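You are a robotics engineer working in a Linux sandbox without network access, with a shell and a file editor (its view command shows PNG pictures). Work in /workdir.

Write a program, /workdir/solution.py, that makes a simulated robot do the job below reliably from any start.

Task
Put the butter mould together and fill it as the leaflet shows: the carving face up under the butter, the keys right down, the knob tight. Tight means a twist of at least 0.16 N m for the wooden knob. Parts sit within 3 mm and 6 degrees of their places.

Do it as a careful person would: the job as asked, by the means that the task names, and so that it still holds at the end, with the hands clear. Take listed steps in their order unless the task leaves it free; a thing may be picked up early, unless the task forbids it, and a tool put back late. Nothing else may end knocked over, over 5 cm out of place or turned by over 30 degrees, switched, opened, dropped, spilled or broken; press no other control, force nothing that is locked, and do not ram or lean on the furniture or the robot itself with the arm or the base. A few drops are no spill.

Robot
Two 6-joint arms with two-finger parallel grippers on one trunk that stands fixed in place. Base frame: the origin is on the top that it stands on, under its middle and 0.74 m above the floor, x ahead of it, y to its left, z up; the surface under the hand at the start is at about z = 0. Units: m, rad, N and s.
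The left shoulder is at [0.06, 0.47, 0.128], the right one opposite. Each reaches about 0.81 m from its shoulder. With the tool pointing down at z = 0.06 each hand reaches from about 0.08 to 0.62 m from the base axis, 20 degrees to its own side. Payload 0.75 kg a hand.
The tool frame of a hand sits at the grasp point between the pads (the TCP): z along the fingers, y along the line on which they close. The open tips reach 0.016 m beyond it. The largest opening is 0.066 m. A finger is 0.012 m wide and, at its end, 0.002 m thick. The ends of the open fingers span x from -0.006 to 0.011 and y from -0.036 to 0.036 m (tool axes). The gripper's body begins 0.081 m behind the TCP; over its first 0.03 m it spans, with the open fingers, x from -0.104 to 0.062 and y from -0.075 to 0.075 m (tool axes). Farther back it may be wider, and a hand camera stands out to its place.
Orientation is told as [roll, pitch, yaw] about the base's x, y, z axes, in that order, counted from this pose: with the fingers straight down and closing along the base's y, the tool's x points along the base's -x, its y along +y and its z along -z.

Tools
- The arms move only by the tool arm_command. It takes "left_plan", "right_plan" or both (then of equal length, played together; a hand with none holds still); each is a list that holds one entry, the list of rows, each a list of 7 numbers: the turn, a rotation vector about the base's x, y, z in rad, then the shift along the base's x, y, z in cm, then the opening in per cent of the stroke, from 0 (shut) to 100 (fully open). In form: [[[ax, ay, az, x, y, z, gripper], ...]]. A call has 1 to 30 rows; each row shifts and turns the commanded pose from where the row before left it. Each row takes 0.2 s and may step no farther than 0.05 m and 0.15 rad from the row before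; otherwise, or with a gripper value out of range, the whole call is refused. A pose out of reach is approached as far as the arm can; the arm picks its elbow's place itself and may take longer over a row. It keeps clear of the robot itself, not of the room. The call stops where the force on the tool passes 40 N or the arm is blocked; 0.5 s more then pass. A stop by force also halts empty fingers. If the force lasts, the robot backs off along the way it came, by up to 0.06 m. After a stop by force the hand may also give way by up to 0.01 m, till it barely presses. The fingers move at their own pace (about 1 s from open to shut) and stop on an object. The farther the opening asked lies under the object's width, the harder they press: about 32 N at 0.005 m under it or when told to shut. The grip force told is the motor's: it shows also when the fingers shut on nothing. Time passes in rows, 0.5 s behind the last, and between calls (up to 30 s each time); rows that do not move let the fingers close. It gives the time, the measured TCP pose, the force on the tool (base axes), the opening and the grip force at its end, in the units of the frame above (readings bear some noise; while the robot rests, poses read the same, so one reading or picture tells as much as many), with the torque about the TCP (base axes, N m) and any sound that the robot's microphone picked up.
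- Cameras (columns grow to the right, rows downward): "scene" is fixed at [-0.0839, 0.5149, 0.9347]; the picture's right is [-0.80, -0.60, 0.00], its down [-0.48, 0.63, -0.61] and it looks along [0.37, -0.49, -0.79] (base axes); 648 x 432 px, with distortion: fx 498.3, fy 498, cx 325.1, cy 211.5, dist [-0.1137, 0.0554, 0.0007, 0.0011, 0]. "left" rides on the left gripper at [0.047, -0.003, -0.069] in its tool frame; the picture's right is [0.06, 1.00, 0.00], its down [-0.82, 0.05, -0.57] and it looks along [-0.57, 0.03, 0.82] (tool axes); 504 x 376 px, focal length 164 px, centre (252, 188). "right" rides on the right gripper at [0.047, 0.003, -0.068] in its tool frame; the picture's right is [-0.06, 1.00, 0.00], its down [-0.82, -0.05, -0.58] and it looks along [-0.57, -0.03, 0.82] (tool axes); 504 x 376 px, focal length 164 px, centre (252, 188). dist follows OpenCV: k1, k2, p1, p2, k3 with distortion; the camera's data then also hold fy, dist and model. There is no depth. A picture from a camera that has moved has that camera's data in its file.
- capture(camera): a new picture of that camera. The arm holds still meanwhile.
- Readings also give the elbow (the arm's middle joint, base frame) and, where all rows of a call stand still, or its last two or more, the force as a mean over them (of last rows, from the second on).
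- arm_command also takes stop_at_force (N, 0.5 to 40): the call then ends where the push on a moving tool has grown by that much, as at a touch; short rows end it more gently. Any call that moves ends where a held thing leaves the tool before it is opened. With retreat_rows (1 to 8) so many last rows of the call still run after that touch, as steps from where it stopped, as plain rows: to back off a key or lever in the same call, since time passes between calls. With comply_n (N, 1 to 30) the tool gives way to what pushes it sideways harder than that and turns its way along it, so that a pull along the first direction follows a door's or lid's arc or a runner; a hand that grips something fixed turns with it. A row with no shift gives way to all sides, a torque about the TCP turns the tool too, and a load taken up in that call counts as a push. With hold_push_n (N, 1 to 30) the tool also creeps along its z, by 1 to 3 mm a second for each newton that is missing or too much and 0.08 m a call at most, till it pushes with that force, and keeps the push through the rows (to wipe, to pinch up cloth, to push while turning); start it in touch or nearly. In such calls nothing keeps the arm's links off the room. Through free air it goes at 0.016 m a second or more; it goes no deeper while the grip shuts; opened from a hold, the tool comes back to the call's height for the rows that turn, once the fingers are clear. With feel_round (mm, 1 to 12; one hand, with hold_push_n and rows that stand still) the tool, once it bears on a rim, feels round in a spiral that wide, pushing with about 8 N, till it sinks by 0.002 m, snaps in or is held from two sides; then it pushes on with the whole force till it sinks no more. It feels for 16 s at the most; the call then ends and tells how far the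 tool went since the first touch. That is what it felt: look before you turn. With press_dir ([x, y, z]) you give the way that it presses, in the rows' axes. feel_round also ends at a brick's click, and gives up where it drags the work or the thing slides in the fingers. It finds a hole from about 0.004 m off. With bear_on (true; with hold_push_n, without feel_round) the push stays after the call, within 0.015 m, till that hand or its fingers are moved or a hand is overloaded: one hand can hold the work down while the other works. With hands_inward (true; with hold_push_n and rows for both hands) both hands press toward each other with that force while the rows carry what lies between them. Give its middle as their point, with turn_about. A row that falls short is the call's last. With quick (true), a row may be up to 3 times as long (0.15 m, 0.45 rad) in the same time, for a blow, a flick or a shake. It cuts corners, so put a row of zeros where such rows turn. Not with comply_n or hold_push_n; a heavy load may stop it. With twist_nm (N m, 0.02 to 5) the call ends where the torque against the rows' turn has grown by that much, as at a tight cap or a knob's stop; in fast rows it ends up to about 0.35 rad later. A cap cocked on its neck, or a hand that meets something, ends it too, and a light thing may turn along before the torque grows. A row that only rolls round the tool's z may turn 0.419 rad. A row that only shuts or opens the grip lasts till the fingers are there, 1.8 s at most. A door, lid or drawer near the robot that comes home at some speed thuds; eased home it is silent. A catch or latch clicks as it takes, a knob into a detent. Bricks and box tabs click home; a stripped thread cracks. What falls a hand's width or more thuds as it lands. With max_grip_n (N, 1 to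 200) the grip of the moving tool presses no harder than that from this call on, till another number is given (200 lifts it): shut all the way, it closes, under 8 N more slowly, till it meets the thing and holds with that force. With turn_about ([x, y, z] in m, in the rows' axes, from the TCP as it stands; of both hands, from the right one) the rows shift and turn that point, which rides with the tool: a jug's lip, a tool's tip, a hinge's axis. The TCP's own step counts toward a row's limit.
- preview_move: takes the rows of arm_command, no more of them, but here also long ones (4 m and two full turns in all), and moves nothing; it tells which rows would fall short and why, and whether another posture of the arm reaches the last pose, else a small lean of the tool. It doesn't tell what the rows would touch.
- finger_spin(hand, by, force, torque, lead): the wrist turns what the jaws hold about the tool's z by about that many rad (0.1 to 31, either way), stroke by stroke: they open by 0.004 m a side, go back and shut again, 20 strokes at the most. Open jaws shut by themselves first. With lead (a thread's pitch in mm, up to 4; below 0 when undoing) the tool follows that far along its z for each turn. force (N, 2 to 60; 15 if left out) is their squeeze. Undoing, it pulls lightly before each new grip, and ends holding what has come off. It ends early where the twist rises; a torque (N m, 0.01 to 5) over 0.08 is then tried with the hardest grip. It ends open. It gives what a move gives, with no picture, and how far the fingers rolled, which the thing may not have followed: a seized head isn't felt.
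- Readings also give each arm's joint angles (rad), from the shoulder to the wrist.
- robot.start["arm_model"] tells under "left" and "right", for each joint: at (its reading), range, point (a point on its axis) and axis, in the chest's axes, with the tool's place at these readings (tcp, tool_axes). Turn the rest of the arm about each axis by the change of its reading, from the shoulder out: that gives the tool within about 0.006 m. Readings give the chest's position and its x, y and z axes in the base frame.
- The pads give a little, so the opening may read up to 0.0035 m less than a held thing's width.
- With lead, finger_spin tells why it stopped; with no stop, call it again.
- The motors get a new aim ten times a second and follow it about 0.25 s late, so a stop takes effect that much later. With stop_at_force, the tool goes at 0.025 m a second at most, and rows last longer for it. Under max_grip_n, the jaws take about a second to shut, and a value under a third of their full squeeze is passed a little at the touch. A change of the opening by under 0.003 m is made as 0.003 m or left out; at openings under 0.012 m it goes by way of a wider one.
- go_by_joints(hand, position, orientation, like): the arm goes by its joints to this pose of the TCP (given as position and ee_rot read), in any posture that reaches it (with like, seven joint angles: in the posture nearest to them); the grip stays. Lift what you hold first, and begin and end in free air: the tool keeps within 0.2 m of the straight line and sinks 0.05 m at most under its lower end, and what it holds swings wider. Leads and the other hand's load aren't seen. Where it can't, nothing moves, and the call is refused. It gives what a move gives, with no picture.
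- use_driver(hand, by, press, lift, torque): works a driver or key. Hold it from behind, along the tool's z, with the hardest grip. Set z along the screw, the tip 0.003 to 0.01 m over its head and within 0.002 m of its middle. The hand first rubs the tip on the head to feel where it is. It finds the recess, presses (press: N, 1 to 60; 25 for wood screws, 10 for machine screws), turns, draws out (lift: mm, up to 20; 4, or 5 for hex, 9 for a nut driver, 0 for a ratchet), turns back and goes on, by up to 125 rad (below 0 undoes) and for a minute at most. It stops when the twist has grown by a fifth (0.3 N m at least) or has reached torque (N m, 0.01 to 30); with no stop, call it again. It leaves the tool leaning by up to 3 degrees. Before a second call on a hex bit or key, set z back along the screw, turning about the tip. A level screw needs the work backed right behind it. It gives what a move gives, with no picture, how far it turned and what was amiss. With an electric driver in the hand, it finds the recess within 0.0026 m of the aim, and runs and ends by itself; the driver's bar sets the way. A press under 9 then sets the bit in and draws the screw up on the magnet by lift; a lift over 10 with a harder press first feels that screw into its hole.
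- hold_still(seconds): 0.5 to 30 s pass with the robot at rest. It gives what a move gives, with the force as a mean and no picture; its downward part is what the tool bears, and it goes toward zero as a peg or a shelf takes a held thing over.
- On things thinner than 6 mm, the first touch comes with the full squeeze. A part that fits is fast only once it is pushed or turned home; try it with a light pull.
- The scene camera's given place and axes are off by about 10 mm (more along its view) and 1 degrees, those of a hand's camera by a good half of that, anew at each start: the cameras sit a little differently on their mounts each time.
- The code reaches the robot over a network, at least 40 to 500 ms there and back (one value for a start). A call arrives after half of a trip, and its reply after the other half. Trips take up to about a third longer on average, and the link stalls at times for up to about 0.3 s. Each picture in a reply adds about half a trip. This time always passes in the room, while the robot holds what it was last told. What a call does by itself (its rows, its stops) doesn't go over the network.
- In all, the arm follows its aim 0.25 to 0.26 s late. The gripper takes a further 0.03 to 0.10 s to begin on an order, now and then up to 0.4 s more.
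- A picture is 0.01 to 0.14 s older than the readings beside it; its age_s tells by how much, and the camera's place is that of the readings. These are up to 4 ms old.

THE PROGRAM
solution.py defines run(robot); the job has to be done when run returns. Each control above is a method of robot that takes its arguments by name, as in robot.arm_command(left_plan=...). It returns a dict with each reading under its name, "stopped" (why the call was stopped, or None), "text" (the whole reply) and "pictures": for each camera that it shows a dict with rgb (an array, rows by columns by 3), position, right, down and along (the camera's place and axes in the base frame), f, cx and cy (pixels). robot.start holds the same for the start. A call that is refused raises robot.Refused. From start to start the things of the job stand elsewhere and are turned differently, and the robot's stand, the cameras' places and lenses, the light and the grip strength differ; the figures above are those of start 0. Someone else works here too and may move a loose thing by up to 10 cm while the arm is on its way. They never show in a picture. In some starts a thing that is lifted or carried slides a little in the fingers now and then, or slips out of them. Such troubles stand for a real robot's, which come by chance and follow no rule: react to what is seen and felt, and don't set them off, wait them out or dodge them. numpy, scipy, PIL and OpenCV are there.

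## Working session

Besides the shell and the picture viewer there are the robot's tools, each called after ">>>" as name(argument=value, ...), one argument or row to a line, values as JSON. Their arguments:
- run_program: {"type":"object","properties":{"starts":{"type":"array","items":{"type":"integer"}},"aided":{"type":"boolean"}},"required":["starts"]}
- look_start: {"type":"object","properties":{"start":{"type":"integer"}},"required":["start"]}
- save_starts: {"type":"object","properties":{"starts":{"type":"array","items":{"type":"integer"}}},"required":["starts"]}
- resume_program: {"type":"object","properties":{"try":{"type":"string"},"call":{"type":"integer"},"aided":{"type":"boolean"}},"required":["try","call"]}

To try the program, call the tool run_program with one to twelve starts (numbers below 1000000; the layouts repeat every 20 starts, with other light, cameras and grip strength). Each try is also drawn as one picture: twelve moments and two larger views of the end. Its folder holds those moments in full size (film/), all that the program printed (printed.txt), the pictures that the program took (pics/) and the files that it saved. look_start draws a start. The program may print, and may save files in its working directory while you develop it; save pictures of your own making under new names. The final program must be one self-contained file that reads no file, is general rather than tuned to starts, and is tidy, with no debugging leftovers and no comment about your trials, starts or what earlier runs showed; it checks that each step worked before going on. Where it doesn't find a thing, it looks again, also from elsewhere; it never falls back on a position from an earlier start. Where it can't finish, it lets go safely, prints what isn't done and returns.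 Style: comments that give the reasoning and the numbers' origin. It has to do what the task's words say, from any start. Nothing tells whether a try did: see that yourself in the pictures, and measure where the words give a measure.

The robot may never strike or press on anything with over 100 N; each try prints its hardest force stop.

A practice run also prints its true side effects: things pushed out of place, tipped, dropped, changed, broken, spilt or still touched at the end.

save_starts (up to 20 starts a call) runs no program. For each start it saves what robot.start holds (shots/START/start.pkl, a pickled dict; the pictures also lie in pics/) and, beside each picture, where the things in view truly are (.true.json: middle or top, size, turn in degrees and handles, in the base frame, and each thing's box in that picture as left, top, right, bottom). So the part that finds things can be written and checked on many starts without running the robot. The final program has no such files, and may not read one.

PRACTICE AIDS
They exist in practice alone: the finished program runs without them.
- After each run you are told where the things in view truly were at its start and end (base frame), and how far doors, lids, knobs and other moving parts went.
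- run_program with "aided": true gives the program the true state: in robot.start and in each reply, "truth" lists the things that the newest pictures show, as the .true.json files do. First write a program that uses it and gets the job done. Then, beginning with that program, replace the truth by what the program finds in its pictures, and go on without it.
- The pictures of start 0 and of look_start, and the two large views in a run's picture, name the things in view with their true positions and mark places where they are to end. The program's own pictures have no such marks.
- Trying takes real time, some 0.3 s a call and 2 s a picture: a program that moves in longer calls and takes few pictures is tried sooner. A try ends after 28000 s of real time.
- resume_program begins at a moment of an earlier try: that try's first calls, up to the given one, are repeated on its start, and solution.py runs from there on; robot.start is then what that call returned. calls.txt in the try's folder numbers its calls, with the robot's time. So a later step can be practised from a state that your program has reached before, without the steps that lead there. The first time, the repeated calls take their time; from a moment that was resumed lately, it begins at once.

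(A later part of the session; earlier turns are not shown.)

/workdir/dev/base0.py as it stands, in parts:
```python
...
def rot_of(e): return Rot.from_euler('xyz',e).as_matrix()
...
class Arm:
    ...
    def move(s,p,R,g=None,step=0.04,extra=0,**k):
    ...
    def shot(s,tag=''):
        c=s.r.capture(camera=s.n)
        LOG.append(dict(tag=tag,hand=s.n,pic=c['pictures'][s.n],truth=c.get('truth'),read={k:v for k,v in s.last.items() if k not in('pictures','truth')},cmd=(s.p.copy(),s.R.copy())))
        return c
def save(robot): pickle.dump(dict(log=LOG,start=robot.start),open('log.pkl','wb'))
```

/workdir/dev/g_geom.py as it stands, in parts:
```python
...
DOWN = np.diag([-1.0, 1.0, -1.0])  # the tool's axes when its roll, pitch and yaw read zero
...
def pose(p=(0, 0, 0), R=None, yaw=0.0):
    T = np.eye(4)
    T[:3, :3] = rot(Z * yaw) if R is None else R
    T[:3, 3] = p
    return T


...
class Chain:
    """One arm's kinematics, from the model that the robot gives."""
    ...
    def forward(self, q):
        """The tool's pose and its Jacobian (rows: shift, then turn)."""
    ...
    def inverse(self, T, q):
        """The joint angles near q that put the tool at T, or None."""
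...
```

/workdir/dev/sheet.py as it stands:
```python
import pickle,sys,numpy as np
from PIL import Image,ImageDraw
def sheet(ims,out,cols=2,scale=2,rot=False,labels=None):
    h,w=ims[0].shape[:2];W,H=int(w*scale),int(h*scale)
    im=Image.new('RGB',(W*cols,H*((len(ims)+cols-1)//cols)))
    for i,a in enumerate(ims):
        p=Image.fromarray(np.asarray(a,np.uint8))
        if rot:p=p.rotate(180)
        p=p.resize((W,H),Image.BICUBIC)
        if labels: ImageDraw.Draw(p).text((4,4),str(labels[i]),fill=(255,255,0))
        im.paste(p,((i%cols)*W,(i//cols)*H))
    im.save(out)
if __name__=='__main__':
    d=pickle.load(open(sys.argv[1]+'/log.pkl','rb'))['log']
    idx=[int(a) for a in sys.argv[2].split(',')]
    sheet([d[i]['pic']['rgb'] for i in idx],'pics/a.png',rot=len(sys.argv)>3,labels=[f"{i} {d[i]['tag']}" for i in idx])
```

```bash
cd /workdir; cat runs/005_start15/printed.txt | sed 's/left cmd//; s/None//' | cut -c1-170
```

```text
 [0.335 0.1   0.13 ] err [0.9 3.1 1.7] [-0.52 -0.52 -0.12] [-0.2, 0.0, 2.1] 
  hold 3.3 [ 0.7  2.8 -1. ] [-0.004, -0.005, -0.002] [-2.2, 2.8, 0.7] [0.927, 0.368, 0.0, 1.395, 0.0, 1.372, 0.925]
  hold 5.0 [ 0.7  2.6 -1.2] [-0.004, -0.003, -0.002] [-2.1, 2.7, -0.1] [0.927, 0.37, 0.0, 1.395, 0.0, 1.372, 0.925]
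  hold 6.8 [ 0.7  2.5 -1.4] [-0.004, -0.003, -0.002] [-2.4, 2.4, 0.7] [0.927, 0.37, 0.0, 1.395, 0.0, 1.372, 0.925]
  hold 8.6 [ 0.6  2.4 -1.5] [-0.004, -0.003, -0.002] [-2.2, 3.0, 0.0] [0.927, 0.37, 0.0, 1.395, 0.0, 1.372, 0.925]
  hold 14.4 [ 0.7  2.  -1.9] [-0.004, -0.003, -0.002] [-1.9, 2.0, 1.1] [0.929, 0.372, 0.0, 1.395, 0.0, 1.372, 0.925]
  hold 20.2 [ 0.6  1.8 -2.4] [-0.003, -0.002, -0.002] [-1.2, 1.8, 1.0] [0.929, 0.374, 0.0, 1.395, 0.0, 1.37, 0.925]
 [0.335 0.1   0.127] err [0.6 2.  0.5] [-0.17 -0.11 -0.11] [-0.7, 1.0, 1.3] 
 [0.335 0.1   0.124] err [0.4 2.  1.8] [-0.17 -0.17 -0.11] [1.8, -2.4, 3.5] 
 [0.335 0.1   0.121] err [-0.6  2.3  2.5] [-0.06 -0.11 -0.  ] [1.5, -2.6, 2.2] 
 [0.335 0.1   0.118] err [-0.8  2.3  2.8] [-0.17 -0.17 -0.11] [1.5, -3.0, 3.2] 
 [0.335 0.1   0.115] err [-0.6  1.9  3.7] [-0.4  -0.29 -0.12] [1.5, -2.1, 3.2] 
 [0.335 0.1   0.112] err [-0.4  1.5  4.9] [-0.52 -0.29 -0.12] [0.5, -1.5, 3.4] 
 [0.335 0.1   0.109] err [-0.4  1.5  5.8] [-0.52 -0.4  -0.12] [0.5, -1.0, 4.0] 
 [0.335 0.1   0.106] err [-0.4  1.3  5.5] [-0.52 -0.4  -0.12] [1.1, -0.5, 2.3] 
  hold 30.1 [-0.6  1.5  4.4] [-0.009, -0.005, -0.002] [0.4, 0.8, 3.7] [0.93, 0.38, 0.0, 1.44, 0.002, 1.311, 0.929]
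  hold 31.9 [-0.7  1.6  3.9] [-0.007, -0.005, -0.002] [0.0, -0.2, 1.4] [0.93, 0.38, 0.0, 1.442, 0.002, 1.311, 0.929]
 [0.335 0.1   0.109] err [-0.7  1.7  0.7] [-0.4  -0.29 -0.12] [0.2, -0.1, 0.6] 
 [0.335 0.1   0.112] err [-1.5  2.9 -2.5] [-0.11  0.   -0.11] [-2.4, 3.8, -2.5] 
 [0.335 0.1   0.115] err [-1.9  2.9 -3. ] [ 0.11  0.11 -0.11] [-4.6, 5.0, -2.4] 
 [0.335 0.1   0.118] err [-1.9  3.  -4.4] [ 0.23  0.23 -0.12] [-2.0, 4.5, -2.5] 
 [0.335 0.1   0.121] err [-1.9  3.1 -5. ] [ 0.4   0.29 -0.12] [-2.7, 3.3, -2.8] 
 [0.335 0.1   0.124] err [-2.1  3.  -5.9] [ 0.4   0.4  -0.12] [-3.3, 4.0, -1.8] 
 [0.335 0.1   0.127] err [-1.   1.9 -5.2] [ 0.4   0.29 -0.12] [-2.9, 4.6, -3.7] 
 [0.335 0.1   0.13 ] err [-1.6  2.6 -7. ] [ 0.57  0.52 -0.12] [-1.4, 2.5, -3.0] 
  hold 41.5 [-1.5  2.3 -6.5] [0.009, 0.007, -0.002] [-1.2, 3.2, -3.1] [0.93, 0.38, 0.0, 1.395, 0.002, 1.379, 0.929]
  hold 43.4 [-1.5  2.1 -5.9] [0.009, 0.007, -0.002] [-0.5, 1.5, -2.7] [0.932, 0.38, 0.0, 1.393, 0.002, 1.379, 0.929]
 [0.332 0.1   0.13 ] err [ 0.9  1.4 -5.8] [ 0.52  0.4  -0.  ] [3.4, -4.3, 0.5] 
 [0.329 0.1   0.13 ] err [ 0.5  1.9 -8.1] [ 0.8   0.57 -0.  ] [4.8, -7.0, 1.1] 
 [0.326 0.1   0.13 ] err [  0.5   2.2 -10.5] [ 1.09  0.86 -0.01] [5.9, -8.2, 0.9] 
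 [0.323 0.1   0.13 ] err [ -0.7   2.2 -10.6] [ 1.2   0.86 -0.01] [6.7, -8.1, 0.7] 
 [0.32 0.1  0.13] err [ -0.2   2.1 -11.1] [ 1.2   0.86 -0.01] [6.2, -7.9, 0.6] 
 [0.317 0.1   0.13 ] err [  0.4   1.6 -11.5] [ 1.2   0.86 -0.01] [6.0, -8.4, 1.1] 
 [0.314 0.1   0.13 ] err [  0.6   2.3 -11.5] [ 1.2   0.86 -0.01] [7.4, -8.8, 1.1] 
 [0.311 0.1   0.13 ] err [ -0.1   2.5 -11.4] [ 1.2   0.86 -0.01] [6.9, -8.8, 1.0] 
  hold 53.0 [ -0.4   2.6 -11.3] [0.021, 0.014, 0.0] [5.8, -7.6, 0.4] [0.972, 0.349, 0.0, 1.463, 0.002, 1.356, 0.97]
  hold 54.9 [ -0.5   2.6 -11.1] [0.019, 0.014, 0.0] [4.6, -6.8, 0.2] [0.972, 0.347, 0.0, 1.463, 0.002, 1.356, 0.97]
 [0.314 0.1   0.13 ] err [ -3.4   2.7 -10.9] [ 1.09  0.8  -0.01] [-0.6, -0.8, -3.1] 
 [0.317 0.1   0.13 ] err [-2.6  3.2 -8.5] [0.8  0.63 0.11] [-1.9, 2.2, -2.9] 
 [0.32 0.1  0.13] err [-2.8  1.8 -5. ] [0.29 0.29 0.11] [-3.3, 4.5, -3.1] 
 [0.323 0.1   0.13 ] err [-2.4  2.1 -2.4] [0.06 0.11 0.11] [-4.5, 6.3, -2.6] 
 [0.326 0.1   0.13 ] err [-3.   2.3 -0.8] [-0.11 -0.11  0.11] [-4.5, 6.5, -3.1] 
 [0.329 0.1   0.13 ] err [-2.1  2.2  2. ] [-0.29 -0.17  0.11] [-5.7, 6.3, -2.1] 
 [0.332 0.1   0.13 ] err [-2.4  2.2  1.1] [-0.29 -0.17  0.11] [-5.5, 6.7, -3.0] 
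 [0.335 0.1   0.13 ] err [-2.5  2.8  1.4] [-0.29 -0.17 -0.  ] [-5.5, 7.6, -2.9] 
  hold 64.5 [-2.2  2.7  1.6] [-0.005, -0.003, 0.002] [-4.5, 6.2, -2.1] [0.932, 0.361, 0.0, 1.398, 0.002, 1.375, 0.932]
  hold 66.3 [-2.   2.6  1.7] [-0.007, -0.003, 0.002] [-4.3, 5.7, -1.6] [0.932, 0.361, 0.0, 1.396, 0.002, 1.377, 0.932]
 [0.335 0.097 0.13 ] err [-0.8  4.   0.6] [-0.29 -0.17  0.11] [-4.7, 7.3, -2.4] 
 [0.335 0.094 0.13 ] err [-0.4  4.1 -0.1] [-0.4  -0.17 -0.  ] [-4.6, 8.2, -2.7] 
 [0.335 0.091 0.13 ] err [0.3 4.5 0.2] [-0.29 -0.23 -0.  ] [-6.1, 7.3, -2.8] 
 [0.335 0.088 0.13 ] err [0.1 3.7 0.2] [-0.29 -0.23 -0.  ] [-5.1, 7.7, -2.8] 
 [0.335 0.085 0.13 ] err [-0.8  4.   0.5] [-0.29 -0.23 -0.  ] [-4.9, 8.0, -2.9] 
 [0.335 0.082 0.13 ] err [-0.3  4.4  0.5] [-0.29 -0.23 -0.  ] [-4.8, 7.9, -2.4] 
 [0.335 0.079 0.13 ] err [-0.4  3.7  0.6] [-0.29 -0.23 -0.  ] [-5.3, 8.3, -2.2] 
 [0.335 0.076 0.13 ] err [-0.2  3.6  0.3] [-0.29 -0.23 -0.  ] [-6.3, 8.1, -2.2] 
  hold 75.8 [-0.1  3.3  0.5] [-0.005, -0.004, 0.0] [-5.0, 6.1, -2.0] [0.956, 0.433, 0.0, 1.29, 0.002, 1.414, 0.955]
  hold 77.6 [-0.1  3.1  0.6] [-0.005, -0.004, 0.0] [-3.8, 6.7, -1.4] [0.958, 0.433, 0.0, 1.288, 0.002, 1.414, 0.955]
 [0.335 0.079 0.13 ] err [ 0.   1.2 -0.3] [-0.17 -0.11 -0.  ] [1.7, -3.3, 2.9] 
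 [0.335 0.082 0.13 ] err [-1.2  0.7 -4.1] [0.29 0.29 0.11] [3.4, -5.0, 1.1] 
 [0.335 0.085 0.13 ] err [-1.8  0.5 -8.1] [0.8  0.63 0.11] [5.2, -7.3, 1.9] 
 [0.335 0.088 0.13 ] err [ -1.5   0.6 -11.5] [1.2  0.92 0.1 ] [7.1, -8.0, 1.3] 
 [0.335 0.091 0.13 ] err [ -2.4   0.8 -12.2] [1.32 0.92 0.1 ] [6.3, -9.7, 0.6] 
 [0.335 0.094 0.13 ] err [ -1.8   0.9 -11.6] [1.32 0.98 0.1 ] [6.6, -8.8, 1.0] 
 [0.335 0.097 0.13 ] err [ -2.    1.5 -10.7] [1.2  0.92 0.1 ] [5.6, -9.4, 0.7] 
 [0.335 0.1   0.13 ] err [ -1.8   0.  -11.6] [1.2  0.92 0.1 ] [6.5, -9.7, 0.4] 
  hold 87.3 [ -1.8   0.3 -11.4] [0.021, 0.016, 0.002] [5.3, -8.4, 0.9] [0.934, 0.4, 0.0, 1.382, 0.002, 1.386, 0.934]
  hold 89.0 [ -1.8   0.5 -11.2] [0.021, 0.016, 0.002] [5.7, -6.9, -0.8] [0.934, 0.4, 0.0, 1.384, 0.002, 1.386, 0.934]
dither [-1.3  0.7 -2.9] [0.003, 0.004, 0.0]
  hold 94.9 [-1.4  0.8 -3. ] [0.003, 0.004, 0.0] [2.1, -2.3, 1.5] [0.932, 0.379, 0.0, 1.388, 0.002, 1.382, 0.932]
  hold 96.7 [-1.5  0.9 -3.1] [0.003, 0.004, 0.0] [1.6, -2.9, 1.0] [0.932, 0.379, 0.0, 1.388, 0.002, 1.381, 0.932]
 [0.335 0.1   0.16 ] err [ -1.8   1.6 -12.8] [ 1.2   0.92 -0.01] [0.9, -0.6, -3.9] 
dither [-0.2 -0.8 -2.8] [0.005, 0.005, 0.0]
  hold 103.6 [-0.3 -0.7 -2.8] [0.005, 0.005, 0.0] [2.5, -1.9, -0.5] [0.932, 0.372, 0.0, 1.297, 0.002, 1.48, 0.932]
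  hold 105.4 [-0.4 -0.6 -2.8] [0.005, 0.005, 0.0] [0.4, -1.9, 0.1] [0.932, 0.37, 0.0, 1.297, 0.002, 1.482, 0.932]
 [0.335 0.1   0.19 ] err [  0.    0.3 -10.8] [0.69 0.63 0.11] [-2.3, 2.2, -4.0] 
left hand would fall short: row 1 (row 1: the arm is stretched; short by 0.199 m and 0.0 rad; no clear posture reaches the last pose from here)
```

```bash
cd /workdir; cat dev/g_geom.py dev/base0.py | grep -v "^def rv" > solution.py; cat >> solution.py <<'EOF'
np.set_printoptions(linewidth=200,suppress=True,precision=1)
def meas(r,h): return pose(r[h+'_position'],rot_of(r[h+'_ee_rot'])@DOWN)
def run(robot):
    L=Arm(robot,'left');Rr=Arm(robot,'right')
    L.move([0.3,0.35,0.2],np.eye(3));Rr.move([0.3,-0.35,0.2],np.eye(3))
    out=[]
    for A,sg in((L,1),(Rr,-1)):
        h=A.n;ch=Chain(robot.start,h)
        for P in ([0.3,sg*0.35,0.16],[0.335,sg*0.03,0.14]):
            A.move(P,np.eye(3))
            q0=ch.inverse(pose(P,DOWN),np.array(A.last[h+'_joint angles'])[Chain.USED])
            for k,pat in enumerate(([1,1,-1,1,1,1],[-1,-1,1,-1,-1,-1],[-1,1,-1,1,-1,-1],[1,-1,1,-1,1,1])):
                pat=np.array(pat)*[1,1,1.5,1,1,1]
                T=ch.forward(q0-0.06*pat)[0];A.move(T[:3,3],T[:3,:3]@DOWN)
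                T=ch.forward(q0)[0];A.move(T[:3,3],T[:3,:3]@DOWN,step=0.01,extra=2)
                q=ch.inverse(meas(A.last,h),q0)
                r=robot.hold_still(seconds=2);q2=ch.inverse(meas(r,h),q0)
                out.append(f'{h} {P} {np.sign(pat)} lag {(q0-q)*1000} later {(q0-q2)*1000}')
        A.move([0.36,sg*0.2,0.2],rot_of([0,-0.3,0]))
        A.move([0.50,sg*0.08,0.13],rot_of([0,-0.35,0]))
        for g in (100,75,50,25,0):
            A.move(A.p,A.R,g=g,extra=6);A.shot('finger%d'%g)
        A.move([0.36,sg*0.2,0.2],rot_of([0,-0.3,0]))
        A.move([0.33,sg*0.33,0.2],rot_of([0,0.5,0]))
        for g in (0,30,60,100):
            A.move(A.p,A.R,g=g,extra=6);A.shot('finger%d'%g)
    save(robot)
    open('lag.txt','w').write('\n'.join(out)+'\n')
    print('\n'*300)
EOF
```

```text
(no output)
```

>>> run_program(
  starts=[1,3,15],
  aided=true,
)

```text
start 1: the program ran to its end; ended at 195 s after 98 calls; force stops 0; side effects: none; picture: runs/006_start1/film.png
truly, at the start (base frame, m): mould plinth middle [0.335, 0.015, 0.011], turned -90.0 degrees; end board middle [0.302, 0.25, 0.045], turned -90.0 degrees; side board middle [0.262, 0.38, 0.041], turned -90.0 degrees; end board middle [0.302, 0.18, 0.045], turned -90.0 degrees; side board middle [0.347, 0.38, 0.041], turned -90.0 degrees; walnut key middle [0.25, -0.155, 0.046], turned -90.0 degrees; walnut key middle [0.25, -0.215, 0.046], turned -90.0 degrees; walnut key middle [0.25, -0.275, 0.046], turned -90.0 degrees; walnut key middle [0.25, -0.335, 0.046], turned -90.0 degrees; carved block middle [0.453, 0.277, 0.016], turned 24.0 degrees; butter block middle [0.365, -0.195, 0.029], turned -90.0 degrees; presser plate middle [0.334, -0.331, 0.032], turned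 -70.0 degrees; wooden knob middle [0.472, -0.26, 0.027], turned -90.0 degrees; butter board middle [0.362, -0.28, 0.016], turned -90.0 degrees; mould board middle [0.362, 0.31, 0.011], turned -90.0 degrees; butter mould leaflet middle [0.636, 0.022, 0.133], turned -90.0 degrees
truly, at the end (base frame, m): mould plinth middle [0.335, 0.015, 0.011], turned -90.0 degrees; end board middle [0.302, 0.25, 0.045], turned -90.0 degrees; side board middle [0.262, 0.38, 0.041], turned -90.0 degrees; end board middle [0.302, 0.18, 0.045], turned -90.0 degrees; side board middle [0.347, 0.38, 0.041], turned -90.0 degrees; walnut key middle [0.25, -0.155, 0.046], turned -90.0 degrees; walnut key middle [0.25, -0.215, 0.046], turned -90.0 degrees; walnut key middle [0.25, -0.275, 0.046], turned -90.0 degrees; walnut key middle [0.25, -0.335, 0.046], turned -90.0 degrees; carved block middle [0.453, 0.277, 0.016], turned 24.0 degrees; butter block middle [0.365, -0.195, 0.029], turned -90.0 degrees; presser plate middle [0.334, -0.331, 0.032], turned -70.0 degrees; wooden knob middle [0.472, -0.26, 0.027], turned -90.0 degrees; mould board middle [0.362, 0.31, 0.011], turned -90.0 degrees; butter board middle [0.362, -0.28, 0.016], turned -90.0 degrees; butter mould leaflet middle [0.636, 0.022, 0.133], turned -90.0 degrees
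] None
right cmd [ 0.3 -0.3  0.2] err [-5.5 -2.8  4.8] [0.5 0.  0.1] [-6.5, -2.9, -3.1] None
right cmd [ 0.3 -0.3  0.2] err [-3.9 -1.9  3.1] [ 0.4  0.1 -0.1] [-6.2, -2.7, -2.6] None
right cmd [ 0.3 -0.3  0.2] err [1.1 0.3 3.6] [ 0.9  0.1 -0.1] [6.9, 2.6, 0.9] None
right cmd [ 0.3 -0.   0.1] err [ 1.9 -4.   2.3] [0.2 0.  0.1] [-7.0, -10.9, -3.8] None
right cmd [ 0.4 -0.1  0.1] err [ -1.3   2.  -11.2] [-1.1  1.2  0. ] [7.8, 12.6, 2.4] None
right cmd [ 0.3 -0.   0.1] err [-0.9 -4.1  2.1] [ 0.2 -0.5  0.1] [-6.7, -11.4, -4.3] None
right cmd [ 0.3 -0.   0.1] err [-2.1 -4.2  1.9] [ 0.1 -0.5  0.1] [-8.1, -13.8, -3.7] None
right cmd [ 0.3 -0.   0.1] err [ -1.8   1.1 -14.4] [-1.3  0.9  0. ] [7.7, 14.0, 3.3] None
right cmd [ 0.3 -0.   0.1] err [  2.2   1.7 -13.2] [-0.4  0.7  0.1] [6.6, 11.7, 0.8] None
right cmd [ 0.3 -0.   0.1] err [-1.6 -2.3  1.4] [-0.2 -0.1  0.2] [-6.1, -9.6, -2.4] None
right cmd [ 0.4 -0.   0.1] err [-4.4 -3.8  2.7] [-0.7 -0.1 -0.2] [-7.8, -10.4, -3.1] None
right cmd [ 0.3 -0.   0.1] err [  0.8  -0.8 -12.8] [-0.9  0.6  0.1] [7.6, 9.4, 1.4] None
right cmd [ 0.4 -0.2  0.2] err [-2.4  2.  -4.5] [-0.4  0.8  0.2] [4.8, 5.8, 3.5] None
right cmd [ 0.5 -0.1  0.1] err [-2.5 -1.7  0. ] [0.3 0.3 0.3] [-9.9, -10.1, -3.7] None
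right cmd [ 0.5 -0.1  0.1] err [-0.9 -0.7 -0.4] [0.4 0.3 0.4] [-10.0, -9.7, -2.7] None
right cmd [ 0.5 -0.1  0.1] err [-0.4 -0.7 -0.1] [0.2 0.3 0.2] [-9.9, -10.6, -3.3] None
right cmd [ 0.5 -0.1  0.1] err [ 0.7 -0.6 -0.8] [0.2 0.1 0.4] [4.3, 4.1, 3.3] None
right cmd [ 0.5 -0.1  0.1] err [ 0.6 -0.8 -1.3] [0.3 0.3 0.4] [-6.1, -5.9, -1.7] None
right cmd [ 0.5 -0.1  0.1] err [ 1.2 -0.9 -1.3] [0.2 0.2 0.4] [1.8, 1.2, 1.1] None
right cmd [ 0.4 -0.2  0.2] err [ 5.7  0.9 -2.2] [-0.3  0.2 -0.1] [5.5, 5.5, 2.3] None
right cmd [ 0.3 -0.3  0.2] err [-2.6 -1.4  7.2] [ 0.6 -0.6 -0.6] [-7.6, -3.3, -4.0] None
right cmd [ 0.3 -0.3  0.2] err [-2.3 -1.7  7.6] [ 0.7 -0.3 -0.6] [-6.9, -1.8, -3.5] None
right cmd [ 0.3 -0.3  0.2] err [-1.9 -1.7  8. ] [ 0.8 -0.3 -0.7] [-4.6, -1.7, -1.7] None
right cmd [ 0.3 -0.3  0.2] err [-1.6 -1.6  8.1] [ 0.8 -0.3 -0.7] [-3.6, -0.9, -0.8] None
right cmd [ 0.3 -0.3  0.2] err [-1.5 -1.6  8. ] [ 0.8 -0.3 -0.7] [-1.8, -0.4, 0.6] None

start 3: the program ran to its end; ended at 175 s after 98 calls; force stops 0; side effects: none; picture: runs/006_start3/film.png
truly, at the start (base frame, m): mould plinth middle [0.335, 0.015, 0.011], turned -90.0 degrees; end board middle [0.302, 0.25, 0.045], turned -90.0 degrees; side board middle [0.262, 0.38, 0.041], turned -90.0 degrees; end board middle [0.218, 0.166, 0.045], turned -91.0 degrees; side board middle [0.347, 0.38, 0.041], turned -90.0 degrees; walnut key middle [0.251, -0.155, 0.046], turned -90.0 degrees; walnut key middle [0.25, -0.215, 0.046], turned -90.0 degrees; walnut key middle [0.25, -0.275, 0.046], turned -90.0 degrees; walnut key middle [0.25, -0.335, 0.046], turned -90.0 degrees; carved block middle [0.488, 0.328, 0.016], turned 37.0 degrees; butter block middle [0.463, -0.162, 0.029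], turned 114.0 degrees; presser plate middle [0.389, -0.431, 0.032], turned -168.0 degrees; wooden knob middle [0.472, -0.26, 0.027], turned -90.0 degrees; butter board middle [0.362, -0.28, 0.016], turned -90.0 degrees; mould board middle [0.362, 0.31, 0.011], turned -90.0 degrees; butter mould leaflet middle [0.635, 0.015, 0.133], turned -90.0 degrees
truly, at the end (base frame, m): mould plinth middle [0.335, 0.015, 0.011], turned -90.0 degrees; end board middle [0.302, 0.25, 0.045], turned -90.0 degrees; side board middle [0.262, 0.38, 0.041], turned -90.0 degrees; end board middle [0.218, 0.166, 0.045], turned -91.0 degrees; side board middle [0.347, 0.38, 0.041], turned -90.0 degrees; walnut key middle [0.251, -0.155, 0.046], turned -90.0 degrees; walnut key middle [0.25, -0.215, 0.046], turned -90.0 degrees; walnut key middle [0.25, -0.275, 0.046], turned -90.0 degrees; walnut key middle [0.25, -0.335, 0.046], turned -90.0 degrees; carved block middle [0.488, 0.328, 0.016], turned 37.0 degrees; butter block middle [0.463, -0.162, 0.029], turned 114.0 degrees; presser plate middle [0.389, -0.431, 0.032], turned -168.0 degrees; wooden knob middle [0.472, -0.26, 0.027], turned -90.0 degrees; mould board middle [0.362, 0.31, 0.011], turned -90.0 degrees; butter board middle [0.362, -0.28, 0.016], turned -90.0 degrees

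right cmd [ 0.3 -0.3  0.2] err [-3.8 -3.   5.1] [ 0.4 -0.2  0.1] [-3.8, -1.7, -1.0] None
right cmd [ 0.3 -0.3  0.2] err [-3.7 -3.4  3.6] [0.3 0.2 0.3] [-5.8, -1.1, -2.1] None
right cmd [ 0.3 -0.3  0.2] err [1.1 0.3 1.6] [ 0.6  0.3 -0. ] [6.9, 2.1, 0.3] None
right cmd [ 0.3 -0.   0.1] err [-0.1 -3.8  3.6] [ 0.4 -0.1  0.1] [-5.6, -9.2, -3.4] None
right cmd [ 0.4 -0.1  0.1] err [ -2.    0.6 -12.8] [-1.3  1.2  0.1] [7.5, 11.8, 1.8] None
right cmd [ 0.3 -0.   0.1] err [ 0.1 -3.6  1.6] [ 0.2 -0.5  0.1] [-6.9, -10.4, -2.3] None
right cmd [ 0.3 -0.   0.1] err [ 0.8 -3.1  1.7] [-0.  -0.6 -0.2] [-5.6, -10.2, -3.0] None
right cmd [ 0.3 -0.   0.1] err [ -1.8  -0.8 -15.4] [-1.4  1.   0.1] [6.8, 12.7, 1.2] None
right cmd [ 0.3 -0.   0.1] err [  0.8  -0.4 -12.8] [-0.5  0.3  0.1] [6.7, 11.9, 1.0] None
right cmd [ 0.3 -0.   0.1] err [-1.6 -2.   2.1] [-0.2 -0.4  0.2] [-5.4, -9.4, -2.1] None
right cmd [ 0.4 -0.   0.1] err [-2.4 -4.3  1.2] [-0.5 -0.3 -0. ] [-6.7, -10.4, -2.9] None
right cmd [ 0.3 -0.   0.1] err [  1.5   1.  -15.3] [-0.8  0.6  0.2] [7.4, 11.1, 0.3] None
right cmd [ 0.4 -0.2  0.2] err [-0.2  6.3 -3.2] [-0.5  0.9  0.4] [4.7, 5.9, 2.8] None
right cmd [ 0.5 -0.1  0.1] err [-5.6 -1.9  0.8] [0.2 0.2 0.5] [-8.2, -8.7, -2.8] None
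right cmd [ 0.5 -0.1  0.1] err [-4.  -0.9  0.9] [0.3 0.1 0.5] [-8.3, -8.2, -2.1] None
right cmd [ 0.5 -0.1  0.1] err [-3.  -1.2  1.2] [0.3 0.1 0.5] [-7.1, -7.3, -2.3] None
right cmd [ 0.5 -0.1  0.1] err [-2.8 -1.2  1.3] [0.3 0.1 0.5] [-6.3, -6.5, -1.6] None
right cmd [ 0.5 -0.1  0.1] err [-2.5 -1.1  1.3] [0.3 0.1 0.5] [-7.0, -7.2, -2.1] None
right cmd [ 0.5 -0.1  0.1] err [-2.4 -1.   1.1] [0.3 0.1 0.4] [-6.8, -6.3, -2.1] None
right cmd [ 0.4 -0.2  0.2] err [ 3.3  2.3 -2.8] [-0.3  0.3  0.2] [5.0, 5.1, 1.4] None
right cmd [ 0.3 -0.3  0.2] err [-2.8 -0.8  5.4] [ 0.5 -0.6 -0.5] [-7.4, -2.3, -3.4] None
right cmd [ 0.3 -0.3  0.2] err [-2.2 -2.   5.9] [ 0.7 -0.3 -0.5] [-6.5, -1.4, -2.6] None
right cmd [ 0.3 -0.3  0.2] err [-2.  -1.9  6. ] [ 0.7 -0.3 -0.5] [-4.1, 0.0, -1.2] None
right cmd [ 0.3 -0.3  0.2] err [-1.8 -1.9  6. ] [ 0.7 -0.3 -0.5] [-3.9, -1.7, -1.6] None
right cmd [ 0.3 -0.3  0.2] err [-1.3 -1.9  6.2] [ 0.7 -0.3 -0.6] [-3.3, -1.8, -1.1] None

start 15: the program ran to its end; ended at 171 s after 98 calls; force stops 0; side effects: none; picture: runs/006_start15/film.png
truly, at the start (base frame, m): mould plinth middle [0.335, 0.065, 0.011], turned -90.0 degrees; end board middle [0.302, 0.3, 0.045], turned -90.0 degrees; side board middle [0.262, 0.43, 0.041], turned -90.0 degrees; end board middle [0.302, 0.23, 0.045], turned -90.0 degrees; side board middle [0.347, 0.43, 0.041], turned -90.0 degrees; walnut key middle [0.251, -0.105, 0.046], turned -90.0 degrees; walnut key middle [0.25, -0.165, 0.046], turned -90.0 degrees; walnut key middle [0.25, -0.225, 0.046], turned -90.0 degrees; walnut key middle [0.25, -0.285, 0.046], turned -90.0 degrees; carved block middle [0.499, 0.428, 0.016], turned -57.0 degrees; butter block middle [0.393, -0.087,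 0.029], turned 180.0 degrees; presser plate middle [0.328, -0.394, 0.032], turned -164.0 degrees; wooden knob middle [0.442, -0.22, 0.027], turned -108.0 degrees; butter board middle [0.362, -0.23, 0.016], turned -90.0 degrees; mould board middle [0.362, 0.36, 0.011], turned -90.0 degrees; butter mould leaflet middle [0.638, 0.076, 0.133], turned -90.0 degrees
truly, at the end (base frame, m): mould plinth middle [0.335, 0.065, 0.011], turned -90.0 degrees; end board middle [0.302, 0.3, 0.045], turned -90.0 degrees; side board middle [0.262, 0.43, 0.041], turned -90.0 degrees; end board middle [0.302, 0.23, 0.045], turned -90.0 degrees; side board middle [0.347, 0.43, 0.041], turned -90.0 degrees; walnut key middle [0.251, -0.105, 0.046], turned -90.0 degrees; walnut key middle [0.25, -0.165, 0.046], turned -90.0 degrees; walnut key middle [0.25, -0.225, 0.046], turned -90.0 degrees; walnut key middle [0.25, -0.285, 0.046], turned -90.0 degrees; carved block middle [0.499, 0.428, 0.016], turned -57.0 degrees; butter block middle [0.393, -0.087, 0.029], turned 180.0 degrees; presser plate middle [0.328, -0.394, 0.032], turned -164.0 degrees; wooden knob middle [0.442, -0.22, 0.027], turned -108.0 degrees; mould board middle [0.362, 0.36, 0.011], turned -90.0 degrees; butter board middle [0.362, -0.23, 0.016], turned -90.0 degrees; butter mould leaflet middle [0.638, 0.076, 0.133], turned -90.0 degrees
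t cmd [ 0.3 -0.3  0.2] err [-3.2 -1.4  4.9] [ 0.4 -0.1  0.1] [-5.9, -2.1, -2.7] None
right cmd [ 0.3 -0.3  0.2] err [-4.3 -1.4  4.5] [ 0.4  0.2 -0.1] [-6.6, -2.3, -1.8] None
right cmd [ 0.3 -0.3  0.2] err [1.1 0.3 3.6] [ 0.3  0.5 -0.2] [7.6, 1.8, -0.1] None
right cmd [ 0.3 -0.   0.1] err [ 3.4 -5.5  3.8] [ 0.1 -0.1 -0.1] [-7.2, -10.8, -3.6] None
right cmd [ 0.4 -0.1  0.1] err [ -0.2   2.2 -13.7] [-1.3  1.   0.1] [8.4, 11.9, 2.1] None
right cmd [ 0.3 -0.   0.1] err [ 0.6 -3.9  2.8] [ 0.3 -0.2  0.1] [-5.7, -12.1, -3.4] None
right cmd [ 0.3 -0.   0.1] err [-0.2 -4.6  2.5] [ 0.  -0.5  0.1] [-6.8, -12.0, -4.6] None
right cmd [ 0.3 -0.   0.1] err [ -2.    0.2 -16. ] [-1.3  0.9  0.1] [5.3, 8.7, -0.2] None
right cmd [ 0.3 -0.   0.1] err [  1.7   1.  -12. ] [-0.8  0.6 -0.1] [6.3, 9.8, -0.3] None
right cmd [ 0.3 -0.   0.1] err [-3.2 -2.1  3.2] [ 0.1 -0.4  0. ] [-7.6, -11.0, -3.1] None
right cmd [ 0.4 -0.   0.1] err [-6.2 -5.1  3.3] [-0.5 -0.2 -0. ] [-7.5, -10.8, -2.8] None
right cmd [ 0.3 -0.   0.1] err [  0.    0.  -14.7] [-1.   0.6 -0.2] [8.6, 12.4, 0.2] None
right cmd [ 0.4 -0.2  0.2] err [-2.5  2.7 -3.5] [-0.6  0.9  0.2] [6.1, 7.4, 3.0] None
right cmd [ 0.5 -0.1  0.1] err [-8.2 -0.6  1.6] [0.2 0.2 0.2] [-9.8, -9.1, -2.5] None
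right cmd [ 0.5 -0.1  0.1] err [-6.2  0.3  1.3] [0.3 0.2 0.2] [-9.3, -9.5, -2.1] None
right cmd [ 0.5 -0.1  0.1] err [-5.9  0.1  1.3] [0.3 0.2 0.2] [-3.0, -2.3, 0.7] None
right cmd [ 0.5 -0.1  0.1] err [-5.7  0.1  0.9] [0.3 0.3 0.1] [-3.2, -2.9, 0.4] None
right cmd [ 0.5 -0.1  0.1] err [-5.6 -0.3  0.3] [0.4 0.2 0.1] [-2.1, -2.5, 0.3] None
right cmd [ 0.5 -0.1  0.1] err [-5.5 -0.3  0. ] [0.4 0.2 0.1] [-3.1, -2.9, -0.4] None
right cmd [ 0.4 -0.2  0.2] err [-1.7  1.2 -5.7] [-0.5  0.5  0.2] [4.9, 3.9, -1.1] None
right cmd [ 0.3 -0.3  0.2] err [-2.6  0.4  6.1] [ 0.5 -0.6 -0.4] [-7.5, -2.3, -3.0] None
right cmd [ 0.3 -0.3  0.2] err [-2.4  0.   6.4] [ 0.5 -0.5 -0.4] [-6.4, -1.7, -2.1] None
right cmd [ 0.3 -0.3  0.2] err [-2.   0.2  6.5] [ 0.8 -0.5 -0.6] [-5.4, -1.9, -3.0] None
right cmd [ 0.3 -0.3  0.2] err [-1.8  0.2  6.6] [ 0.8 -0.5 -0.6] [-3.7, -1.2, -0.6] None
right cmd [ 0.3 -0.3  0.2] err [-1.6  0.3  6.6] [ 0.8 -0.5 -0.6] [-3.4, -1.4, -1.1] None
```

```bash
cd /workdir; cat runs/00[678]*/lag.txt | cut -c1-170
```

```text
left [0.3, 0.35, 0.16] [ 1.  1. -1.  1.  1.  1.] lag [ 11.   20.4  -1.8 -11.1 -11.1  15.6] later [ 10.2  20.    0.2 -10.2 -11.   14.5]
left [0.3, 0.35, 0.16] [-1. -1.  1. -1. -1. -1.] lag [  8.9  -3.9  11.  -15.5 -17.6  10.5] later [  9.3  -2.5   8.7 -15.5 -16.6  10.8]
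left [0.3, 0.35, 0.16] [-1.  1. -1.  1. -1. -1.] lag [  4.5  27.9  -7.5  -5.5 -15.5   8.7] later [  4.8  26.4  -3.4  -5.1 -17.2   8.9]
left [0.3, 0.35, 0.16] [ 1. -1.  1. -1.  1.  1.] lag [ 11.6  -6.   11.7 -14.2  -8.9  11.9] later [ 10.8  -5.5  10.2 -13.3 -10.6  10.8]
left [0.335, 0.03, 0.14] [ 1.  1. -1.  1.  1.  1.] lag [  1.5  15.2 -19.6   2.6   9.6   1.5] later [  1.1  13.1 -15.2   2.6   7.4   1.1]
left [0.335, 0.03, 0.14] [-1. -1.  1. -1. -1. -1.] lag [ -3.6 -30.5   1.7  -1.5  -5.   -5.3] later [ -3.  -29.1   0.9  -1.4  -5.6  -4.7]
left [0.335, 0.03, 0.14] [-1.  1. -1.  1. -1. -1.] lag [ -4.4  17.4 -21.6   1.7   5.3  -4.4] later [ -4.2  17.2 -20.6   2.3   7.2  -4.2]
left [0.335, 0.03, 0.14] [ 1. -1.  1. -1.  1.  1.] lag [  0.7 -26.9  -7.1   1.4  14.7  -1.2] later [  0.7 -24.5  -9.9   1.6  13.   -1.3]
right [0.3, -0.35, 0.16] [ 1.  1. -1.  1.  1.  1.] lag [  7.8  19.8   0.7  -7.  -11.7  12.4] later [  7.7  19.8   2.8  -8.  -11.1  13.5]
right [0.3, -0.35, 0.16] [-1. -1.  1. -1. -1. -1.] lag [  8.7   4.6  11.8 -16.1 -16.6  16.3] later [  8.8   5.5   9.6 -16.1 -15.3  16.5]
right [0.3, -0.35, 0.16] [-1.  1. -1.  1. -1. -1.] lag [  6.3  27.3  -8.3  -8.3 -15.   10.2] later [  6.5  26.8  -5.2  -8.3 -13.2  10.4]
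right [0.3, -0.35, 0.16] [ 1. -1.  1. -1.  1.  1.] lag [ 11.5   2.4  10.  -14.8  -7.7  12.9] later [ 10.8   3.5   8.4 -14.3  -8.4  12.2]
right [0.335, -0.03, 0.14] [ 1.  1. -1.  1.  1.  1.] lag [  0.7  24.4 -34.9   5.2  17.4   1.6] later [  0.8  23.8 -32.6   4.1  17.3   1.7]
right [0.335, -0.03, 0.14] [-1. -1.  1. -1. -1. -1.] lag [ -3.3 -26.5  -2.2  -2.    1.6  -3.1] later [ -3.5 -23.9  -5.7  -0.3   3.5  -3.4]
right [0.335, -0.03, 0.14] [-1.  1. -1.  1. -1. -1.] lag [ -1.7  10.8 -14.    3.8   0.9   1.2] later [ -1.    9.2 -10.3   2.8   0.4   1. ]
right [0.335, -0.03, 0.14] [ 1. -1.  1. -1.  1.  1.] lag [  2.4 -18.  -11.5  -0.8  10.1   4.5] later [  2.1 -15.8 -14.   -0.8  10.4   4.2]
left [0.3, 0.35, 0.16] [ 1.  1. -1.  1.  1.  1.] lag [  3.1  30.5 -15.4  -5.1  -2.6   2.3] later [  2.6  29.6 -12.8  -5.1  -4.2   1.8]
left [0.3, 0.35, 0.16] [-1. -1.  1. -1. -1. -1.] lag [  3.    1.    0.7 -14.7 -10.2   2.5] later [  3.3   1.8  -0.7 -14.7  -9.6   2.8]
left [0.3, 0.35, 0.16] [-1.  1. -1.  1. -1. -1.] lag [  3.1  24.2 -11.1  -4.6 -10.9   4.1] later [ 3.1 23.6 -9.8 -5.5 -8.9  4.4]
left [0.3, 0.35, 0.16] [ 1. -1.  1. -1.  1.  1.] lag [  6.3  -3.5   4.9 -11.5  -1.5   6.1] later [  7.3  -2.4   3.5 -12.4  -3.    6.3]
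left [0.335, 0.03, 0.14] [ 1.  1. -1.  1.  1.  1.] lag [ -5.8  10.9 -14.5  10.4   7.7  -4. ] later [ -6.   11.1 -14.2   9.4   8.9  -4.1]
left [0.335, 0.03, 0.14] [-1. -1.  1. -1. -1. -1.] lag [ -6.3 -22.9 -15.8   0.    8.2  -6.1] later [ -5.4 -20.4 -18.9  -1.1  10.5  -7.2]
left [0.335, 0.03, 0.14] [-1.  1. -1.  1. -1. -1.] lag [ -5.2  14.2 -19.2   6.9   3.4  -5.3] later [ -4.5  13.3 -17.2   5.8   4.   -6.6]
left [0.335, 0.03, 0.14] [ 1. -1.  1. -1.  1.  1.] lag [  4.3 -20.2 -17.7  -0.7  16.3  -1.6] later [  4.8 -18.2 -19.9  -2.9  16.3   0. ]
right [0.3, -0.35, 0.16] [ 1.  1. -1.  1.  1.  1.] lag [ 4.4 23.  -4.9 -5.1 -5.6  7.7] later [ 4.8 22.7 -3.  -6.5 -5.5  8.4]
right [0.3, -0.35, 0.16] [-1. -1.  1. -1. -1. -1.] lag [  5.6  -3.3  12.9 -10.9 -20.    8.1] later [  6.5  -2.   11.  -11.  -19.4   7. ]
right [0.3, -0.35, 0.16] [-1.  1. -1.  1. -1. -1.] lag [  3.4  18.9  -0.5  -5.5 -13.5   6.7] later [  4.9  19.6   0.6  -6.  -11.7   8.3]
right [0.3, -0.35, 0.16] [ 1. -1.  1. -1.  1.  1.] lag [  7.1  -4.7  16.6  -8.7 -17.8   6.1] later [  5.8  -3.7  16.1  -8.7 -18.2   4.8]
right [0.335, -0.03, 0.14] [ 1.  1. -1.  1.  1.  1.] lag [  4.7  19.7 -24.5   0.7  11.2   6.7] later [  4.2  17.7 -20.6   0.7   9.2   6.2]
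right [0.335, -0.03, 0.14] [-1. -1.  1. -1. -1. -1.] lag [ -2.9 -23.5 -12.7  -1.4   8.2  -0.7] later [ -2.7 -21.6 -12.8   0.3   7.4  -0.5]
right [0.335, -0.03, 0.14] [-1.  1. -1.  1. -1. -1.] lag [ -5.   21.  -25.5   4.9   9.9  -5.1] later [ -4.6  18.3 -19.9   4.9   7.   -4.6]
right [0.335, -0.03, 0.14] [ 1. -1.  1. -1.  1.  1.] lag [ -0.2 -19.8 -14.8   0.4  14.8  -4.1] later [ -0.6 -18.  -16.6   0.4  14.9  -4.5]
left [0.3, 0.35, 0.16] [ 1.  1. -1.  1.  1.  1.] lag [ 5.1 23.9 -6.1 -0.5 -7.6  2.2] later [ 5.6 24.3 -4.3 -1.9 -7.9  3.1]
left [0.3, 0.35, 0.16] [-1. -1.  1. -1. -1. -1.] lag [  8.1  -4.8  14.3 -11.9 -21.6   4.8] later [  8.7  -3.7  12.2 -11.9 -20.7   5.3]
left [0.3, 0.35, 0.16] [-1.  1. -1.  1. -1. -1.] lag [  9.2  22.8  -4.7  -5.  -21.3   7.3] later [  9.3  22.3  -1.8  -5.5 -20.1   7.6]
left [0.3, 0.35, 0.16] [ 1. -1.  1. -1.  1.  1.] lag [  9.5   4.    6.2 -12.9  -6.3   7.5] later [  8.3   4.4   4.8 -11.5  -7.    6. ]
left [0.335, 0.03, 0.14] [ 1.  1. -1.  1.  1.  1.] lag [  1.4  14.7 -24.8   4.9  15.4  -0.7] later [  1.3  14.4 -23.2   3.8  15.9  -0.8]
left [0.335, 0.03, 0.14] [-1. -1.  1. -1. -1. -1.] lag [ -4.1 -22.6  -9.1   2.9   4.   -6. ] later [ -3.9 -21.7  -8.9   2.9   3.   -5.8]
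left [0.335, 0.03, 0.14] [-1.  1. -1.  1. -1. -1.] lag [ -5.5  21.6 -32.9   4.2   4.5  -5.6] later [ -5.1  20.5 -30.4   3.3   8.3  -5.2]
left [0.335, 0.03, 0.14] [ 1. -1.  1. -1.  1.  1.] lag [  2.1 -24.9  -6.8   1.1  11.2   0.2] later [  1.9 -22.3 -10.4   1.1  12.1  -0.1]
right [0.3, -0.35, 0.16] [ 1.  1. -1.  1.  1.  1.] lag [  9.6  24.9  -4.5  -8.8 -10.6  13.6] later [  9.2  23.6  -1.7  -8.8 -12.2  13.2]
right [0.3, -0.35, 0.16] [-1. -1.  1. -1. -1. -1.] lag [  8.9  -0.4   7.1 -14.6 -15.4  14.3] later [  9.6   0.5   5.6 -14.6 -14.8  13. ]
right [0.3, -0.35, 0.16] [-1.  1. -1.  1. -1. -1.] lag [  7.2  24.5  -4.8  -4.7 -13.   10.2] later [  8.7  23.6  -2.6  -6.5 -13.4  12.2]
right [0.3, -0.35, 0.16] [ 1. -1.  1. -1.  1.  1.] lag [  9.1  -2.4   7.7 -11.5  -5.4  11.8] later [  9.4  -1.7   6.4 -13.3  -6.1  14.6]
right [0.335, -0.03, 0.14] [ 1.  1. -1.  1.  1.  1.] lag [  1.9  20.1 -29.2   5.2  16.    3.8] later [  1.5  17.9 -25.5   5.2  14.4   5.4]
right [0.335, -0.03, 0.14] [-1. -1.  1. -1. -1. -1.] lag [ -1.5 -21.3 -14.7  -1.7   6.6   0.8] later [ -1.2 -19.4 -16.6  -0.9   7.2  -1. ]
right [0.335, -0.03, 0.14] [-1.  1. -1.  1. -1. -1.] lag [ -3.7  12.1 -13.9   8.1   2.1  -0.8] later [ -3.2  11.4 -12.4   8.7   4.   -0.3]
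right [0.335, -0.03, 0.14] [ 1. -1.  1. -1.  1.  1.] lag [  1.8 -25.1  -7.5  -1.   15.4   4.9] later [  1.4 -23.9  -8.2  -0.4  14.1   4.5]
```

```bash
cd /workdir; python3 - <<'EOF'
import pickle,sys
sys.path.insert(0,'/workdir/dev')
from sheet import sheet
import numpy as np
d=pickle.load(open('/workdir/runs/006_start15/log.pkl','rb'))['log']
g=lambda a:(255*(a/255.)**0.55).astype(np.uint8)
sheet([g(d[i]['pic']['rgb']) for i in (8,7,6,5)],'pics/a.png',labels=[d[i]['read']['left_grip_width'] for i in (8,7,6,5)])
EOF
```

```text
(no output)
```

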